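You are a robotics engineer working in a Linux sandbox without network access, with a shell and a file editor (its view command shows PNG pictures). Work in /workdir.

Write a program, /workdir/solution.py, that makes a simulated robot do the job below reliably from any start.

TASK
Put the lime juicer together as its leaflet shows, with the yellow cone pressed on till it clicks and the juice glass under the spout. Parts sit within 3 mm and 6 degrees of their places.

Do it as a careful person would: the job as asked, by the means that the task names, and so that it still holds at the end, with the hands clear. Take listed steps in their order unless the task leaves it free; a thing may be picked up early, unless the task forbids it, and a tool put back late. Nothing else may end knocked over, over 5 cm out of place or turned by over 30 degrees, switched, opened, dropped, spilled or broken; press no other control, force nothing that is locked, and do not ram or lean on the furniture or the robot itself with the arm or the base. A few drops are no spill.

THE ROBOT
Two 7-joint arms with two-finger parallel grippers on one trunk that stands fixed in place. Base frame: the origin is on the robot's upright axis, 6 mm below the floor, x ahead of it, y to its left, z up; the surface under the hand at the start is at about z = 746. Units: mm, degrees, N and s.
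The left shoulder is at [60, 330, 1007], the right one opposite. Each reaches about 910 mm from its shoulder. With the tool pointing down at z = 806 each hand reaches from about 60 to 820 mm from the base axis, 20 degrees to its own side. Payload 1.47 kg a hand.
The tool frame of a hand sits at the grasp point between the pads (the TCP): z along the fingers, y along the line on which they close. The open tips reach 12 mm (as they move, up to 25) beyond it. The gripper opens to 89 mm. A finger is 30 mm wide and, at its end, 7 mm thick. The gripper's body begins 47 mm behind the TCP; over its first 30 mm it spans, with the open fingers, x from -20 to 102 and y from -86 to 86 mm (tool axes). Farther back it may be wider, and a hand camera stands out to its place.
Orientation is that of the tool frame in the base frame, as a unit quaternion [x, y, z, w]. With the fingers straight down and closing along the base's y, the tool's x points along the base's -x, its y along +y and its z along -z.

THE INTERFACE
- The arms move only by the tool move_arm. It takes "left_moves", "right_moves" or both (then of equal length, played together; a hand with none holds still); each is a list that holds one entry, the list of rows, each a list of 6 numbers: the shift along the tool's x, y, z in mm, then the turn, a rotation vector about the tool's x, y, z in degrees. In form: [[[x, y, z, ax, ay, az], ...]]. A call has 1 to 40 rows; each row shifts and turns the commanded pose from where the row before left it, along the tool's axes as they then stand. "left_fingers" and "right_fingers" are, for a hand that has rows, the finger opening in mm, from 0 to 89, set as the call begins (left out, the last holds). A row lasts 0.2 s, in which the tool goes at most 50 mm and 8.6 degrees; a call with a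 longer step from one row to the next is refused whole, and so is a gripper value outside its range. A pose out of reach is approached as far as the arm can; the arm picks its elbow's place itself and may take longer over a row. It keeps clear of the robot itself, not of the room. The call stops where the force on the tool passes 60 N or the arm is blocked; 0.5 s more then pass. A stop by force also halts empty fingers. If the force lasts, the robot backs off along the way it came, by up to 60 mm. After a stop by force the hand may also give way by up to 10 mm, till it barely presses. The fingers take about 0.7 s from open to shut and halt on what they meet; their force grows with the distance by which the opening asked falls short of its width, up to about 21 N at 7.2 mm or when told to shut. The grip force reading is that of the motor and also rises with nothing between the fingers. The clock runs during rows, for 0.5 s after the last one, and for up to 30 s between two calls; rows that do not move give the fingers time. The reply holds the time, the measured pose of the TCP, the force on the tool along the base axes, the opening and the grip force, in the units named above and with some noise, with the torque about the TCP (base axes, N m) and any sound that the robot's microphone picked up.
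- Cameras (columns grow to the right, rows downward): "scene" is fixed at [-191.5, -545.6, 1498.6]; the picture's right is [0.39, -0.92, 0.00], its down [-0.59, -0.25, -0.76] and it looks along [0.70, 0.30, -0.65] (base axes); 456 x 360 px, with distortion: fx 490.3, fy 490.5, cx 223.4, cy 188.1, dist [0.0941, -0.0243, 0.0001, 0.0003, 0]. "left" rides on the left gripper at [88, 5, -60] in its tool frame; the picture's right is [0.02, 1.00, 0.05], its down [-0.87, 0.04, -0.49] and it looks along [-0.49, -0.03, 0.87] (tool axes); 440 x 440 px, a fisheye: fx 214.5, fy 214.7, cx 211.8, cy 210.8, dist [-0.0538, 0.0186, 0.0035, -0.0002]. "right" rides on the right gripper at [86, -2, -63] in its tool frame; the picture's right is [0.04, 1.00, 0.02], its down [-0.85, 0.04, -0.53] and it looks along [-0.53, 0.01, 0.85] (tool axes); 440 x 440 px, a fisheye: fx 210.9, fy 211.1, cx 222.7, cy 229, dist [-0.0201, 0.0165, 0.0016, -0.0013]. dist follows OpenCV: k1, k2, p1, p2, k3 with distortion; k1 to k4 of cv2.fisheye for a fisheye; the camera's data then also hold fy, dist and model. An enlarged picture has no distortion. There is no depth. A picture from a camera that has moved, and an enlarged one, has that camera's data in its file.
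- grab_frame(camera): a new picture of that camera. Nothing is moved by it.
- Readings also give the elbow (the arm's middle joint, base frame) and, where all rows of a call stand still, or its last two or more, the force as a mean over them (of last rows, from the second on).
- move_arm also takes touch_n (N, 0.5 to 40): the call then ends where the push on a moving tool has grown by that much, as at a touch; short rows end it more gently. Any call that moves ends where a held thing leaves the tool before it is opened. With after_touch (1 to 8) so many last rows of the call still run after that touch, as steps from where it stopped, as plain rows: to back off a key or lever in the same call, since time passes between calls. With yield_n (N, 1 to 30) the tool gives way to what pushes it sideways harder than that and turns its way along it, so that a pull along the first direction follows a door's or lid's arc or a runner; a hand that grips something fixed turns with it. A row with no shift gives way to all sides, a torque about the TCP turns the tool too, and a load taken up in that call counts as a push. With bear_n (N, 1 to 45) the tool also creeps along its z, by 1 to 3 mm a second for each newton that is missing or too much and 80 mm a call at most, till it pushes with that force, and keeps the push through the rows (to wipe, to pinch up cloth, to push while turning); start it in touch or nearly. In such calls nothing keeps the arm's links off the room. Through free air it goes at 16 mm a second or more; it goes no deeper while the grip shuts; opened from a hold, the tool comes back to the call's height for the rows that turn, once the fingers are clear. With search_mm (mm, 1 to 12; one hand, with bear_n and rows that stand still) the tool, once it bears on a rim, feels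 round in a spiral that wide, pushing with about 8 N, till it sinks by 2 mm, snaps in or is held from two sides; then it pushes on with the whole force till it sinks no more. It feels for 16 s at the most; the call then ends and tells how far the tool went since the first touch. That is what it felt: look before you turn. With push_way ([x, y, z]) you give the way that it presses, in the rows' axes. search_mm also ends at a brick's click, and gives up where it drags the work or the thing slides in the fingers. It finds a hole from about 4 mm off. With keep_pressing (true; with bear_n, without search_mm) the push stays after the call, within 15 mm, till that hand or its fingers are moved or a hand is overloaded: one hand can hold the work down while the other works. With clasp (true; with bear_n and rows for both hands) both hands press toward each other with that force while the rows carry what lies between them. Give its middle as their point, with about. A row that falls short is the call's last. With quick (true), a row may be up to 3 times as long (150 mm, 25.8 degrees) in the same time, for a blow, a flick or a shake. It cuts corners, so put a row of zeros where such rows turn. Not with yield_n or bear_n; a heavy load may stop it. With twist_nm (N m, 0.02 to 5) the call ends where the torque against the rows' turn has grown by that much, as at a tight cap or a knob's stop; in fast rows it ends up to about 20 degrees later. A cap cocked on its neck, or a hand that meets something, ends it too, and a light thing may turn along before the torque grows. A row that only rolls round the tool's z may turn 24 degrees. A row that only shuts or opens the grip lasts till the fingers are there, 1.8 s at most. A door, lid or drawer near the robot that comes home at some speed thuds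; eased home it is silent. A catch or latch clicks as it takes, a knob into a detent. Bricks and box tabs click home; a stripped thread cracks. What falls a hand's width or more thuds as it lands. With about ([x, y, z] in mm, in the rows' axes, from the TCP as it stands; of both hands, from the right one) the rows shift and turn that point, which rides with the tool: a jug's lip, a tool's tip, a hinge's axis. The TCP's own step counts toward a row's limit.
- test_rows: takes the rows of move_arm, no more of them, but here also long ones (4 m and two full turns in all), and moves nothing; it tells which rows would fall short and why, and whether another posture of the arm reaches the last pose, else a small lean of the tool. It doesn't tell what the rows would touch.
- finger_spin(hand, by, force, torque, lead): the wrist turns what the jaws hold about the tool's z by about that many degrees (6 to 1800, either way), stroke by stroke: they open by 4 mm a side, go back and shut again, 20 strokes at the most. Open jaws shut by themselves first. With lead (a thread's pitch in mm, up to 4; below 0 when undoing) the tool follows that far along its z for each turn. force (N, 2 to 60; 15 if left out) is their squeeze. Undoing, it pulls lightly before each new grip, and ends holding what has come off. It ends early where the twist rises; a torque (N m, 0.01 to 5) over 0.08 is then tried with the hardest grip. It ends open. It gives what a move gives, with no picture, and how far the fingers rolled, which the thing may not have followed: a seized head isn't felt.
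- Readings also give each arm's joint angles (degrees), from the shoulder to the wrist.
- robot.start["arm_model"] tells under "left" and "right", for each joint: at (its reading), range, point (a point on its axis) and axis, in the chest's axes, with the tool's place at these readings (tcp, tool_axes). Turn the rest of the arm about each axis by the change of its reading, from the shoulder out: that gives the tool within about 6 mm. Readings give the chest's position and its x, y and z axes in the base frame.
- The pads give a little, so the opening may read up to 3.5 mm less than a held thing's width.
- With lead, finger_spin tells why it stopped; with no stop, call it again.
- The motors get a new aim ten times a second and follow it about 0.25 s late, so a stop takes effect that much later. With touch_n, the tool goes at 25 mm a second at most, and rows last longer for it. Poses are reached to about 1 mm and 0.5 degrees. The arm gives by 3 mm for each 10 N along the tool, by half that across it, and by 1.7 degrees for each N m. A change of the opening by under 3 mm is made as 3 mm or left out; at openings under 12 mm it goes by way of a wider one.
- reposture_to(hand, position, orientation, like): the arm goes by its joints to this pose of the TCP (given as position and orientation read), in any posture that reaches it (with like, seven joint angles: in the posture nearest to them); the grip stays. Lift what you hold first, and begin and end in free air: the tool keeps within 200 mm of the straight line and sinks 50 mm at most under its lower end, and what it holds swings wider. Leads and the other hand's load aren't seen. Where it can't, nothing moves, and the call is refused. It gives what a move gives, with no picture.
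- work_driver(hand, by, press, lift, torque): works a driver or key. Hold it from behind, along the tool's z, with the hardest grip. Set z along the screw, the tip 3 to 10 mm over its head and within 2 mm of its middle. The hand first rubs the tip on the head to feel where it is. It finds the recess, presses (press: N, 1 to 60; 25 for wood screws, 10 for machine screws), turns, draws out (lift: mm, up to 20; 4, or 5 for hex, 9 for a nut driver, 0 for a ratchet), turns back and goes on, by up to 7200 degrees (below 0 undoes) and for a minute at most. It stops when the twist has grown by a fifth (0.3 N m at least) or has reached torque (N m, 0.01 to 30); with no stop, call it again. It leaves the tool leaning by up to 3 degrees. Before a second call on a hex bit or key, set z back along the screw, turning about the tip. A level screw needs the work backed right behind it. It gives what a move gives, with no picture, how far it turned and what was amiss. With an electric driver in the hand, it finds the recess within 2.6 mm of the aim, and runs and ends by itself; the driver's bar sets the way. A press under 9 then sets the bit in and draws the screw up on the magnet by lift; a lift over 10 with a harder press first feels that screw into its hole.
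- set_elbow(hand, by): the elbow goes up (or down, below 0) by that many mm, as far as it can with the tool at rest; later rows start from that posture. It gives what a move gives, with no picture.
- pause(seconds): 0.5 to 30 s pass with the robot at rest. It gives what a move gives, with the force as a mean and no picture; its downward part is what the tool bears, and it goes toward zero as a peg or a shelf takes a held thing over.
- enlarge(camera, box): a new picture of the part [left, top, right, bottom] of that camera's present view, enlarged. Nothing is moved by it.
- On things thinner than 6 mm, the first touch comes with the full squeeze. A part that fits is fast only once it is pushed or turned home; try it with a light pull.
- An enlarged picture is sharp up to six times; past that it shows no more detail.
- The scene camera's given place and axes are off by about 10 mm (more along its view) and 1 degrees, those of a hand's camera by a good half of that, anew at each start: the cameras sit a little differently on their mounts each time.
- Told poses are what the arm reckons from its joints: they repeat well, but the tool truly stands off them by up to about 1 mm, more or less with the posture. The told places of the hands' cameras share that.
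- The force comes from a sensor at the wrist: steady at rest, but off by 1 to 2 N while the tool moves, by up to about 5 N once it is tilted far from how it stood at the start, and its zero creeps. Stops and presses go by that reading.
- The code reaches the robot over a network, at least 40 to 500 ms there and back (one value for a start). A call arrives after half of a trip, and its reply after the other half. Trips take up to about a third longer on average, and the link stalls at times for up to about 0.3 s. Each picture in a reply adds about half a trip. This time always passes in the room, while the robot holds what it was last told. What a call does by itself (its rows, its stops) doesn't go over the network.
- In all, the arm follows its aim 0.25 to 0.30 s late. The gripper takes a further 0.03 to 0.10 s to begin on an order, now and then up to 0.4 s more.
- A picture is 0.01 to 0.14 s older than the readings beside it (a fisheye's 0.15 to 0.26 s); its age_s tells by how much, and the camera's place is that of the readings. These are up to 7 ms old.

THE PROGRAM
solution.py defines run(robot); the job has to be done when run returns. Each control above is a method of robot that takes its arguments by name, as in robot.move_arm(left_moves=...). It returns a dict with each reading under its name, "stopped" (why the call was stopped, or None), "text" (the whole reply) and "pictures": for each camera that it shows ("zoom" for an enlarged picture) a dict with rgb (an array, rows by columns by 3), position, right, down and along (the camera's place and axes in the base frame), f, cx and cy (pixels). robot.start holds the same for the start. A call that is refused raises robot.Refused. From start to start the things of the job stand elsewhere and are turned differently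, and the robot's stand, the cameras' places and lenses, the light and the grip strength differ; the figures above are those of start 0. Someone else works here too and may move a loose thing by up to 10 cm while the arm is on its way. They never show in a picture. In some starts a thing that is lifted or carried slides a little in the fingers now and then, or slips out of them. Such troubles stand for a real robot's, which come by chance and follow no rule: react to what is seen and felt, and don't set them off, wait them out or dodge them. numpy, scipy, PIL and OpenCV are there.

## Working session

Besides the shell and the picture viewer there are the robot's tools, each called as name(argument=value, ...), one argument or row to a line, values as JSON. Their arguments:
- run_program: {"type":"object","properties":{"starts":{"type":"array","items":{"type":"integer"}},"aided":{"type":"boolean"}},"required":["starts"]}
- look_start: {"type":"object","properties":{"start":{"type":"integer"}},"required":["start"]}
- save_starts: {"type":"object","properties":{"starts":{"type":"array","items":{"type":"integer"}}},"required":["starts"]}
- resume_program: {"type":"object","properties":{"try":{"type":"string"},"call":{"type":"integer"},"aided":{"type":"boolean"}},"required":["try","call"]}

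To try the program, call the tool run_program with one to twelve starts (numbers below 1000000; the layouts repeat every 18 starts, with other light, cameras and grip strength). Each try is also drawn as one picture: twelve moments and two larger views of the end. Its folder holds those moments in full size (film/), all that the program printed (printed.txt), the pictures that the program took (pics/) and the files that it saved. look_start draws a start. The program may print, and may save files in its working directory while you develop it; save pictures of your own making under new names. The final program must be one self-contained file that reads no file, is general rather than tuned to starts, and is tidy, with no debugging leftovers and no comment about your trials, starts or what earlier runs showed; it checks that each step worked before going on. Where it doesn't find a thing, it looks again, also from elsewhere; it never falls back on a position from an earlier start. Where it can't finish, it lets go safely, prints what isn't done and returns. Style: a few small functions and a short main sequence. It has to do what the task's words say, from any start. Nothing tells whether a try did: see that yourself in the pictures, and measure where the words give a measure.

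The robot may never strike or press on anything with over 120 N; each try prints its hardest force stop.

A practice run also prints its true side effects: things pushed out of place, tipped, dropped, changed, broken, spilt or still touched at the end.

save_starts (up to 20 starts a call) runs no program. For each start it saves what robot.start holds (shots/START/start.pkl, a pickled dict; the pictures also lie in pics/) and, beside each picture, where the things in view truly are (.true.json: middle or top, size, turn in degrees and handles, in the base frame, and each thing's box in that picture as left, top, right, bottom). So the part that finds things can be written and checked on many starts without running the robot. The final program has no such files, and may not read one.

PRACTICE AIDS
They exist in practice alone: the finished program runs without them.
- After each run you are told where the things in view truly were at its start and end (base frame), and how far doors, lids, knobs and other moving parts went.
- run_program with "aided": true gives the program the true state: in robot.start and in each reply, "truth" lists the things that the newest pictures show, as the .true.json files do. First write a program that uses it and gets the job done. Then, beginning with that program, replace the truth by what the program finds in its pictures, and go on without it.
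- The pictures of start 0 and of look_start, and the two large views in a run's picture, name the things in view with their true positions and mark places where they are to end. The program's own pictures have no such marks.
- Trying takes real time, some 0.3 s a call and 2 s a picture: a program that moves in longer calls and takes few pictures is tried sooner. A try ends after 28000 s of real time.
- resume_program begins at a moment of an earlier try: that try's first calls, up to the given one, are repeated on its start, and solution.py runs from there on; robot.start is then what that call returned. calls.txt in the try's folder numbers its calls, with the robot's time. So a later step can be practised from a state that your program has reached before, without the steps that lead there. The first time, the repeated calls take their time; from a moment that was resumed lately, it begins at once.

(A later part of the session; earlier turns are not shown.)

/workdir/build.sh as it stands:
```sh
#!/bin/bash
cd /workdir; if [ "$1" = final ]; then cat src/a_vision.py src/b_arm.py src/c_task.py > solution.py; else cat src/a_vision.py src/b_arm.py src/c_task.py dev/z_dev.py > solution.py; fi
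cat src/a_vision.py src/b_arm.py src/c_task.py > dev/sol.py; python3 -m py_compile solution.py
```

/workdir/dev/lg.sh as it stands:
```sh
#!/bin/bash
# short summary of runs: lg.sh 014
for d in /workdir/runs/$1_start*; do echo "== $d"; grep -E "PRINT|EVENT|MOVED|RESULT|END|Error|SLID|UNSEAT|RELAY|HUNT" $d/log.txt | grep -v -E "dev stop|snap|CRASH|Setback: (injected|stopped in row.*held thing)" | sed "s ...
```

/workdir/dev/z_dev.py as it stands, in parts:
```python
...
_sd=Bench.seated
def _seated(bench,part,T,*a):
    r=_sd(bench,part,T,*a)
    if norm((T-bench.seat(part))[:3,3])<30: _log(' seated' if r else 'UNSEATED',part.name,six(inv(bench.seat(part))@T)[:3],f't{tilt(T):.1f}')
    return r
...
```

run_program(
  starts=[24,25,27,28,29,30],
  aided=true,
)

```text
start 24: the program ran to its end; ended at 303 s after 143 calls; force stops 0; side effects: none; picture: runs/024_start24/film.png
truly, at the start (base frame, mm): juicer base middle [568.0, 25.0, 810.0], turned -108.0 degrees; drip cup middle [446.0, -73.0, 760.0], turned 56.0 degrees; drip grid middle [623.0, -260.0, 759.0], turned 146.0 degrees; juice glass middle [495.0, -202.0, 785.0], turned 159.0 degrees; drive spindle middle [485.0, 147.0, 775.0], turned 172.0 degrees; juice bowl middle [642.0, 155.0, 771.0], turned -29.0 degrees; pulp sieve middle [589.0, -125.0, 767.0], turned 5.0 degrees; large cone middle [422.0, -169.0, 776.0], turned 35.0 degrees; dust cover middle [486.0, 257.0, 786.0], turned -168.0 degrees; small cone middle [709.0, 267.0, 771.0], turned -49.0 degrees; draining board middle [556.0, 33.0, 748.0], turned -97.0 degrees; pudding sample middle [389.0, -415.0, 764.0], turned -101.0 degrees
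truly, at the end (base frame, mm): juicer base middle [568.0, 25.0, 810.0], turned -108.0 degrees; drip cup middle [516.0, 41.0, 766.0], turned 65.0 degrees; drip grid middle [516.0, 42.0, 768.0], turned -107.0 degrees; juice glass middle [495.0, -202.0, 785.0], turned 159.0 degrees; drive spindle middle [593.0, 17.0, 890.0], turned 161.0 degrees; juice bowl middle [642.0, 155.0, 771.0], turned -29.0 degrees; pulp sieve middle [589.0, -125.0, 767.0], turned 5.0 degrees; large cone middle [422.0, -169.0, 776.0], turned 35.0 degrees; dust cover middle [486.0, 257.0, 786.0], turned -168.0 degrees; small cone middle [709.0, 267.0, 771.0], turned -49.0 degrees; draining board middle [556.0, 33.0, 748.0], turned -97.0 degrees; pudding sample middle [389.0, -415.0, 764.0], turned -101.0 degrees; water beaker middle [511.0, -455.0, 774.0], turned -114.0 degrees; cream pot middle [598.0, -421.0, 762.0], turned -55.0 degrees; tasting tray leaflet middle [878.0, -177.0, 881.0], turned -88.0 degrees; tasting spoon middle [626.0, -351.0, 749.0], turned -131.0 degrees
Setback: injected drop.
Setback: injected drop.
CRASH

start 25: the program ran to its end; ended at 362 s after 179 calls; force stops 0; side effects: jc bowl was dropped, not set down; picture: runs/024_start25/film.png
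truly, at the start (base frame, mm): juicer base middle [517.0, 57.0, 807.0], turned -79.0 degrees; drip cup middle [409.0, -51.0, 755.0], turned 164.0 degrees; drip grid middle [647.0, -164.0, 754.0], turned -158.0 degrees; juice glass middle [551.0, -188.0, 782.0], turned -178.0 degrees; drive spindle middle [395.0, 167.0, 770.0], turned 102.0 degrees; juice bowl middle [536.0, 252.0, 767.0], turned 66.0 degrees; pulp sieve middle [600.0, -62.0, 762.0], turned -147.0 degrees; large cone middle [412.0, -148.0, 772.0], turned 149.0 degrees; dust cover middle [374.0, 271.0, 783.0], turned 159.0 degrees; small cone middle [559.0, 380.0, 766.0], turned 47.0 degrees; draining board middle [505.0, 78.0, 742.0], turned -78.0 degrees
truly, at the end (base frame, mm): juicer base middle [517.0, 57.0, 807.0], turned -79.0 degrees; drip cup middle [461.0, 47.0, 760.0], turned 156.0 degrees; drip grid middle [461.0, 48.0, 763.0], turned -78.0 degrees; juice glass middle [462.0, 47.0, 805.0], turned -139.0 degrees; drive spindle middle [555.0, 65.0, 878.0], turned 96.0 degrees; juice bowl middle [534.0, 251.0, 767.0], turned 64.0 degrees; pulp sieve middle [600.0, -62.0, 762.0], turned -147.0 degrees; large cone middle [412.0, -148.0, 772.0], turned 149.0 degrees; dust cover middle [374.0, 271.0, 783.0], turned 159.0 degrees; small cone middle [559.0, 380.0, 766.0], turned 47.0 degrees; draining board middle [505.0, 78.0, 742.0], turned -78.0 degrees; pudding sample middle [441.0, -382.0, 756.0], turned -33.0 degrees; water beaker middle [528.0, -352.0, 766.0], turned -83.0 degrees; tasting tray leaflet middle [871.0, -66.0, 870.0], turned -81.0 degrees; cream pot middle [608.0, -270.0, 754.0], turned -39.0 degrees; lid middle [-22.0, -556.0, 1006.0], turned -61.0 degrees
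Setback: the drip cup is not where it should be.
Setback: injected drop.
CRASH

start 27: the program ran to its end; ended at 327 s after 140 calls; force stops 0; side effects: none; picture: runs/024_start27/film.png
truly, at the start (base frame, mm): juicer base middle [492.0, 20.0, 805.0], turned -97.0 degrees; drip cup middle [384.0, -104.0, 752.0], turned 68.0 degrees; drip grid middle [619.0, -264.0, 751.0], turned -11.0 degrees; juice glass middle [486.0, -233.0, 779.0], turned -40.0 degrees; drive spindle middle [398.0, 109.0, 767.0], turned 91.0 degrees; juice bowl middle [560.0, 161.0, 764.0], turned 78.0 degrees; pulp sieve middle [570.0, -119.0, 759.0], turned 153.0 degrees; large cone middle [395.0, -207.0, 769.0], turned -170.0 degrees; dust cover middle [389.0, 220.0, 780.0], turned 146.0 degrees; small cone middle [582.0, 285.0, 763.0], turned -36.0 degrees; pudding sample middle [399.0, -393.0, 754.0], turned -82.0 degrees; draining board middle [488.0, 0.0, 739.0], turned -89.0 degrees; cream pot middle [523.0, -374.0, 752.0], turned -117.0 degrees; water beaker middle [496.0, -473.0, 764.0], turned -60.0 degrees; juicer leaflet middle [776.0, 285.0, 858.0], turned -75.0 degrees; napkin middle [440.0, 466.0, 753.0], its own corners [[433.0, 534.0, 735.0], [354.0, 426.0, 738.0], [446.0, 338.0, 735.0], [513.0, 558.0, 736.0]], 29% lying open
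truly, at the end (base frame, mm): juicer base middle [492.0, 20.0, 805.0], turned -97.0 degrees; drip cup middle [435.0, 28.0, 758.0], turned 81.0 degrees; drip grid middle [434.0, 28.0, 761.0], turned 82.0 degrees; juice glass middle [486.0, -233.0, 779.0], turned -40.0 degrees; drive spindle middle [398.0, 108.0, 767.0], turned 90.0 degrees; juice bowl middle [560.0, 161.0, 764.0], turned 78.0 degrees; pulp sieve middle [570.0, -119.0, 759.0], turned 153.0 degrees; large cone middle [395.0, -207.0, 769.0], turned -170.0 degrees; dust cover middle [389.0, 220.0, 780.0], turned 146.0 degrees; small cone middle [582.0, 285.0, 763.0], turned -36.0 degrees; draining board middle [488.0, 0.0, 739.0], turned -89.0 degrees; pudding sample middle [399.0, -393.0, 754.0], turned -82.0 degrees; water beaker middle [496.0, -473.0, 764.0], turned -60.0 degrees; cream pot middle [523.0, -374.0, 752.0], turned -117.0 degrees; tasting tray leaflet middle [833.0, -153.0, 858.0], turned -81.0 degrees; juicer leaflet middle [776.0, 285.0, 858.0], turned -75.0 degrees
Setback: injected drop.
Setback: injected drop.
CRASH

start 28: the program ran to its end; ended at 249 s after 120 calls; force stops 0; side effects: none; picture: runs/024_start28/film.png
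truly, at the start (base frame, mm): juicer base middle [523.0, 17.0, 812.0], turned -97.0 degrees; drip cup middle [426.0, -72.0, 761.0], turned 98.0 degrees; drip grid middle [636.0, -257.0, 760.0], turned -21.0 degrees; juice glass middle [499.0, -213.0, 787.0], turned -77.0 degrees; drive spindle middle [445.0, 128.0, 776.0], turned 84.0 degrees; juice bowl middle [604.0, 186.0, 773.0], turned -109.0 degrees; pulp sieve middle [598.0, -131.0, 768.0], turned -37.0 degrees; large cone middle [438.0, -163.0, 778.0], turned -153.0 degrees; dust cover middle [440.0, 257.0, 788.0], turned 1.0 degrees; small cone middle [624.0, 286.0, 772.0], turned 81.0 degrees; draining board middle [530.0, 21.0, 749.0], turned -91.0 degrees; pudding sample middle [396.0, -372.0, 764.0], turned -139.0 degrees; water beaker middle [502.0, -366.0, 774.0], turned -106.0 degrees
truly, at the end (base frame, mm): juicer base middle [524.0, 17.0, 812.0], turned -97.0 degrees; drip cup middle [467.0, 24.0, 767.0], turned 111.0 degrees; drip grid middle [467.0, 23.0, 770.0], turned 84.0 degrees; juice glass middle [476.0, -125.0, 776.0], turned -43.0 degrees; drive spindle middle [562.0, 11.0, 880.0], turned 83.0 degrees; juice bowl middle [604.0, 186.0, 773.0], turned -109.0 degrees; pulp sieve middle [598.0, -131.0, 768.0], turned -37.0 degrees; large cone middle [424.0, -186.0, 778.0], turned -159.0 degrees; dust cover middle [440.0, 257.0, 788.0], turned 1.0 degrees; small cone middle [624.0, 286.0, 772.0], turned 81.0 degrees; draining board middle [530.0, 21.0, 749.0], turned -91.0 degrees; pudding sample middle [396.0, -372.0, 764.0], turned -139.0 degrees; water beaker middle [502.0, -366.0, 774.0], turned -106.0 degrees; cream pot middle [546.0, -446.0, 762.0], turned -131.0 degrees;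 tasting tray leaflet middle [864.0, -186.0, 871.0], turned -87.0 degrees
Setback: injected drop.
CRASH

start 29: the program ran to its end; ended at 338 s after 141 calls; force stops 0; side effects: jc spindle was dropped, not set down; picture: runs/024_start29/film.png
truly, at the start (base frame, mm): juicer base middle [438.0, 32.0, 814.0], turned -98.0 degrees; drip cup middle [299.0, -80.0, 762.0], turned 73.0 degrees; drip grid middle [538.0, -245.0, 761.0], turned -136.0 degrees; juice glass middle [424.0, -218.0, 788.0], turned 17.0 degrees; drive spindle middle [360.0, 145.0, 777.0], turned 85.0 degrees; juice bowl middle [513.0, 159.0, 773.0], turned 88.0 degrees; pulp sieve middle [482.0, -132.0, 768.0], turned -172.0 degrees; large cone middle [550.0, 301.0, 778.0], turned -12.0 degrees; dust cover middle [362.0, 252.0, 789.0], turned 24.0 degrees; small cone middle [290.0, -169.0, 773.0], turned 59.0 degrees; draining board middle [439.0, 29.0, 749.0], turned -95.0 degrees; cream pot middle [451.0, -375.0, 763.0], turned -112.0 degrees; juicer leaflet middle [770.0, 287.0, 876.0], turned -97.0 degrees; napkin middle [465.0, 488.0, 763.0], its own corners [[466.0, 557.0, 744.0], [375.0, 459.0, 747.0], [454.0, 361.0, 744.0], [549.0, 571.0, 746.0]], 29% lying open; water beaker middle [404.0, -438.0, 776.0], turned -110.0 degrees
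truly, at the end (base frame, mm): juicer base middle [438.0, 32.0, 814.0], turned -98.0 degrees; drip cup middle [382.0, 40.0, 768.0], turned 99.0 degrees; drip grid middle [382.0, 40.0, 770.0], turned -99.0 degrees; juice glass middle [424.0, -218.0, 788.0], turned 17.0 degrees; drive spindle middle [458.0, 29.0, 897.0], turned 82.0 degrees; juice bowl middle [513.0, 159.0, 773.0], turned 88.0 degrees; pulp sieve middle [483.0, -132.0, 768.0], turned -172.0 degrees; large cone middle [550.0, 301.0, 778.0], turned -12.0 degrees; dust cover middle [362.0, 252.0, 789.0], turned 24.0 degrees; small cone middle [290.0, -169.0, 773.0], turned 59.0 degrees; draining board middle [440.0, 29.0, 749.0], turned -95.0 degrees; water beaker middle [404.0, -438.0, 776.0], turned -110.0 degrees; cream pot middle [451.0, -375.0, 763.0], turned -112.0 degrees; pudding sample middle [282.0, -439.0, 765.0], turned -29.0 degrees; tasting spoon middle [534.0, -395.0, 750.0], turned -49.0 degrees; tasting tray leaflet middle [775.0, -176.0, 876.0], turned -89.0 degrees
Setback: injected drop.
Setback: injected drop.
CRASH

start 30: the program ran to its end; ended at 167 s after 71 calls; force stops 0; side effects: none; picture: runs/024_start30/film.png
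truly, at the start (base frame, mm): juicer base middle [456.0, -148.0, 799.0], turned -112.0 degrees; drip cup middle [343.0, -213.0, 748.0], turned 108.0 degrees; drip grid middle [536.0, -419.0, 748.0], turned 146.0 degrees; juice glass middle [425.0, -357.0, 774.0], turned -108.0 degrees; drive spindle middle [394.0, -18.0, 763.0], turned 0.0 degrees; juice bowl middle [534.0, 14.0, 760.0], turned 142.0 degrees; pulp sieve middle [548.0, -274.0, 755.0], turned 129.0 degrees; large cone middle [351.0, -325.0, 765.0], turned 99.0 degrees; dust cover middle [399.0, 113.0, 775.0], turned -120.0 degrees; small cone middle [591.0, 127.0, 759.0], turned -90.0 degrees; cream pot middle [476.0, -479.0, 749.0], turned -106.0 degrees; water beaker middle [424.0, -564.0, 761.0], turned -151.0 degrees; pudding sample middle [309.0, -482.0, 751.0], turned -101.0 degrees; draining board middle [468.0, -130.0, 736.0], turned -96.0 degrees; tasting spoon middle [553.0, -584.0, 737.0], turned -117.0 degrees; tasting tray leaflet middle [789.0, -370.0, 867.0], turned -98.0 degrees
truly, at the end (base frame, mm): juicer base middle [456.0, -148.0, 799.0], turned -112.0 degrees; drip cup middle [404.0, -126.0, 754.0], turned 80.0 degrees; drip grid middle [536.0, -419.0, 748.0], turned 146.0 degrees; juice glass middle [425.0, -357.0, 774.0], turned -108.0 degrees; drive spindle middle [394.0, -18.0, 763.0], turned 0.0 degrees; juice bowl middle [534.0, 14.0, 760.0], turned 142.0 degrees; pulp sieve middle [548.0, -274.0, 755.0], turned 129.0 degrees; large cone middle [351.0, -325.0, 765.0], turned 99.0 degrees; dust cover middle [399.0, 113.0, 775.0], turned -120.0 degrees; small cone middle [591.0, 127.0, 759.0], turned -90.0 degrees; draining board middle [468.0, -130.0, 736.0],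 turned -96.0 degrees; napkin middle [591.0, 335.0, 751.0], its own corners [[604.0, 403.0, 732.0], [498.0, 322.0, 735.0], [560.0, 212.0, 732.0], [688.0, 403.0, 734.0]], 29% lying open; cream pot middle [476.0, -479.0, 749.0], turned -106.0 degrees; tasting tray leaflet middle [789.0, -370.0, 867.0], turned -98.0 degrees; pudding sample middle [309.0, -482.0, 751.0], turned -101.0 degrees
Setback: injected drop.
CRASH
```

```bash
cd /workdir; sed -i 's/| cut -c1-\${2:-210}/| grep -v -E "dev stop|snap|CRASH|Setback: (injected|stopped in row.*held thing)" | sed "s,; the commanded pose.*,," | cut -c1-${2:-210}/' dev/lg.sh; dev/lg.sh 024 150
```

```text
== /workdir/runs/024_start24
[71 145s] EVENT DROP drip grid [607.9, -207.6, 927.1] o 0.0
[102 232s] HUNT drip grid v30 0.93 [ 614.  -212.3  752.1] h73.7 t0.0 ERR [ 1.   0.7 -0.3] yaw -1.3 truetilt 0
[130 280s] EVENT DROP drive spindle [594.3, 16.2, 960.3] o 0.0
TypeError: _seated() got an unexpected keyword argument 'leeway'
[143 298s] RESULT BAD 7 cup 1.2 grid 0.6/1 spindle 17.1/-1 glass 246.0 bowl 194.4/79 sieve 191.9 cone 308.1 cone 294.4 cover 310.9
[143 298s] END cpu 67 views 44 low elbow 1203.8
== /workdir/runs/024_start25
[46 112s] PRINT Setback: the drip cup is not where it should be.
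[75 193s] HUNT drip cup v25 0.93 [483.9 -51.8 746.9] h11.7 t0.0 ERR [-0.1  1.2 -0.3] yaw 0.0 truetilt 0
[98 224s] SLID drip cup v34 slid/firm/used [0.88, 0.8, 0.88] change [-3.5 -0.7  2.8  0.  -1.1  0. ] [463.1  48.3 767.5] h0.4 t1.1 ERR [-0.1  0.3 -1.6]
[115 253s] SLID drip grid v38 slid/firm/used [0.81, 0.75, 0.81] change [-0.8  0.4  1.6  0.3 -0.2 -0.1] [461.3  48.2 789.9] h10.7 t0.4 ERR [ 0.2  1.2 -
[165 335s] EVENT DROP juice bowl [522.1, 257.6, 958.4] o 0.0
TypeError: _seated() got an unexpected keyword argument 'leeway'
[179 355s] RESULT BAD 5 cup 1.5 grid 2.3/1 spindle 0.9/-5 glass 2.3 bowl 227.1/143 sieve 193.0 cone 348.2 cone 297.0 cover 318.5
[179 355s] END cpu 74 views 53 low elbow 1187.9
== /workdir/runs/024_start27
[69 159s] EVENT DROP drip grid [584.4, -206.5, 921.2] o 0.0
[100 253s] HUNT drip grid v29 0.97 [ 610.5 -232.6  744.4] h-77.4 t0.0 ERR [1.5 0.4 0.4] yaw -0.4 truetilt 0
[126 299s] EVENT DROP drive spindle [398.6, 108.8, 850.5] o 0.0
TypeError: _seated() got an unexpected keyword argument 'leeway'
[140 322s] RESULT BAD 7 cup 1.1 grid 1.1/-1 spindle 194.9/7 glass 266.2 bowl 188.4/175 sieve 197.6 cone 311.9 cone 300.9 cover 296.8
[140 322s] END cpu 66 views 42 low elbow 1218.1
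== /workdir/runs/024_start28
[58 136s] EVENT DROP drip cup [463.6, 25.3, 793.0] o 56.9
[105 218s] EVENT DROP juice glass [489.4, -61.4, 964.8] o 0.0
[105 224s] TRUTH MOVED large cone [438.0, -163.0, 778.0] [424.0, -186.0, 778.0] yaw -153.0 -159.0 tilt 0
TypeError: _seated() got an unexpected keyword argument 'leeway'
[120 244s] RESULT BAD 6 cup 1.4 grid 1.6/1 spindle 1.5/0 glass 152.9/t86 bowl 209.2/-12 sieve 199.9 cone 314.7 cone 281.5 cover 314.5
[120 244s] END cpu 40 views 33 low elbow 1208.0
== /workdir/runs/024_start29
[71 164s] EVENT DROP drip grid [492.0, -158.6, 931.0] o 0.0
[102 261s] HUNT drip grid v30 0.86 [ 492.8 -146.2  757.3] h-13.9 t0.0 ERR [-0.2 -0.2  0.2] yaw 0.1 truetilt 0
[128 308s] EVENT DROP drive spindle [458.5, 29.0, 989.0] o 0.0
TypeError: _seated() got an unexpected keyword argument 'leeway'
[141 332s] RESULT BAD 7 cup 1.2 grid 1.2/-1 spindle 22.8/0 glass 262.7 bowl 176.4/-174 sieve 211.1 cone 307.4 cone 321.3 cover 299.6
[141 332s] END cpu 67 views 43 low elbow 1250.1
== /workdir/runs/024_start30
[57 137s] EVENT DROP drip cup [402.1, -127.4, 790.5] o 0.0
TypeError: _seated() got an unexpected keyword argument 'leeway'
[71 162s] RESULT BAD 8 cup 1.7 grid 319.9/78 spindle 201.6/22 glass 231.7 bowl 200.0/-106 sieve 183.2 cone 336.7 cone 257.9 cover 328.0
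[71 162s] END cpu 38 views 23 low elbow 1190.1
```

```bash
cd /workdir && sed -i 's/def _seated(bench,part,T,\*a):/def _seated(bench,part,T,*a,**k):/; s/r=_sd(bench,part,T,\*a)/r=_sd(bench,part,T,*a,**k)/' dev/z_dev.py && ./build.sh; grep -v '   mv' runs/024_start25/log.txt | awk -F'[][ ]' '$2>=76 && $2<=150' | cut -c1-175; grep CAL runs/024_start25/log.txt
```

```text
[79 202s]  spot drip cup v29 score 0.97 [482.2 -52.5 746.9] h11.7 t0.0 ERR [-1.8  0.5 -0.3] yaw 0.0 truetilt 0
[84 211s]  spot juicer base v30 score 0.71 [555.1  64.9 746.9] h-169.4 t0.0 ERR [-0.4  0.5  0.5] yaw -0.4 truetilt 0
[86 212s]  in_hand drip cup v31 slid/firm/used [0.86, 0.85, 0.85] change [ 0.1  0.1 -0.4  0.2 -0.1 -0. ] [459.6  47.4 782.8] h0.4 t0.2 ERR [-2.4  0.4  0.6] yaw 0.0 truetilt 0
[90 217s]  in_hand drip cup v32 slid/firm/used [0.86, 0.81, 0.81] change [ 0.9  0.1 -0.6  0.  -0.2  0. ] [458.6  47.  770.2] h0.4 t0.4 ERR [-3.4 -0.   1.1] yaw 0.0 truetilt 0
[94 221s]  in_hand drip cup v33 slid/firm/used [0.86, 0.81, 0.81] change [ 1.2  0.5 -0.3 -0.2 -0.1  0. ] [458.4  47.5 770.1] h0.4 t0.2 ERR [-4.6  0.5  1. ] yaw 0.0 truetilt 1
[98 224s] SLID drip cup v34 slid/firm/used [0.88, 0.8, 0.88] change [-3.5 -0.7  2.8  0.  -1.1  0. ] [463.1  48.3 767.5] h0.4 t1.1 ERR [-0.1  0.3 -1.6] yaw 0.0 truetilt 1
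[100 228s]  lowered drip cup tries 4 [-1.   0.6 -0.9]
[103 231s]  spot drip cup v35 score 0.95 [459.7  47.9 752.8] h0.4 t0.1 ERR [-1.3  0.9 -0.3] yaw 0.0 truetilt 0
[103 231s]  seated drip cup [-0.2 -0.7 -0. ] t0.1
[103 231s] PLAN drip grid right cost 1.5 | psi 65 lean 7 str 549 | psi 117 lean 7 str 460 crowd [0.  0.5]
[108 242s]  spot drip grid v36 score 0.92 [ 647.6 -163.3  746.9] h-68.0 t0.0 ERR [ 0.6  0.7 -0.2] yaw -0.0 truetilt 0
[113 252s]  spot drip cup v37 score 0.95 [460.2  48.5 752.8] h0.4 t0.1 ERR [-0.8  1.6 -0.3] yaw 0.0 truetilt 0
[115 253s] SLID drip grid v38 slid/firm/used [0.81, 0.75, 0.81] change [-0.8  0.4  1.6  0.3 -0.2 -0.1] [461.3  48.2 789.9] h10.7 t0.4 ERR [ 0.2  1.2 -1.2] yaw -0.3 truetilt 0
[117 257s]  lowered drip grid tries 1 [-0.7  0.1  3.7]
[120 260s]  spot drip grid v39 score 0.83 [460.4  49.1 756.8] h11.4 t0.5 ERR [-0.7  1.2 -0.2] yaw -0.6 truetilt 0
[120 260s]  seated drip grid [-0.5 -0.8 -0. ] t0.5
[120 260s] PLAN drive spindle left cost 0.0 | psi -13 lean 0 str 297 | psi -11 lean 0 str 504 crowd [0. 0.]
[125 269s]  spot drive spindle v40 score 0.83 [395.1 167.1 740.1] h11.7 t0.0 ERR [0.1 0.1 0.4] yaw -0.3 truetilt 0
[130 281s]  spot juicer base v41 score 0.93 [555.5  64.4 746.9] h-169.1 t0.0 ERR [ 0.1 -0.1  0.5] yaw -0.1 truetilt 0
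[132 282s]  in_hand drive spindle v42 slid/firm/used [0.83, 0.79, 0.79] change [ 0.6  0.4 -0.3  0.   0.1 -5.4] [555.7  64.2 883.8] h16.1 t0.5 ERR [ 0.5 -0.7  0.2] yaw 5.1 true
[134 287s]  lowered drive spindle tries 1 [ 0.4  0.2 -0. ]
[137 290s]  spot drive spindle v43 score 0.90 [555.4  64.7 847.5] h10.6 t0.0 ERR [ 0.4 -0.3 -0.1] yaw 4.6 truetilt 0
[137 290s]  seated drive spindle [ 0.1 -0.4 -0. ] t0.0
[137 290s] PLAN juice glass right cost 0.4 | psi 115 lean 0 str 439 | psi 127 lean 0 str 481 crowd [0. 0.]
[142 298s]  spot juice glass v44 score 0.52 [ 551.5 -186.5  746.9] h11.7 t0.0 ERR [ 0.5  1.5 -0.4] yaw 0.0 truetilt 0
[147 309s]  spot juicer base v45 score 0.84 [555.6  65.3 746.9] h-169.6 t0.0 ERR [0.2 0.8 0.5] yaw -0.6 truetilt 0
[147 309s]  spot drip grid v45 score 0.83 [460.9  48.9 756.8] h11.5 t0.5 ERR [-0.1  1.  -0.2] yaw -0.5 truetilt 0
[149 312s]  in_hand juice glass v46 slid/firm/used [0.43, 0.38, 0.38] change [0.1 0.6 0.3 0.1 0.1 0. ] [460.3  48.3 793. ] h50.4 t0.3 ERR [-0.6  1.2 -0.3] yaw 0.0 truetilt 0
[15 32s] CAL left [11.5, -3.0, 13.2, 0.0, -0.4, 0.6] size 1.0092 min 0.91 [555.4  65.  746.6] h-169.4 t0.0 ERR [-0.1  0.5  0.4] yaw -0.4 truetilt 0
[31 58s] CAL right [3.2, 2.4, -5.1, -0.0, -0.4, 0.3] size 1.0050 min 0.86 [555.5  64.7 748. ] h-169.5 t0.0 ERR [0.1 0.3 1.5] yaw -0.5 truetilt 0
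```

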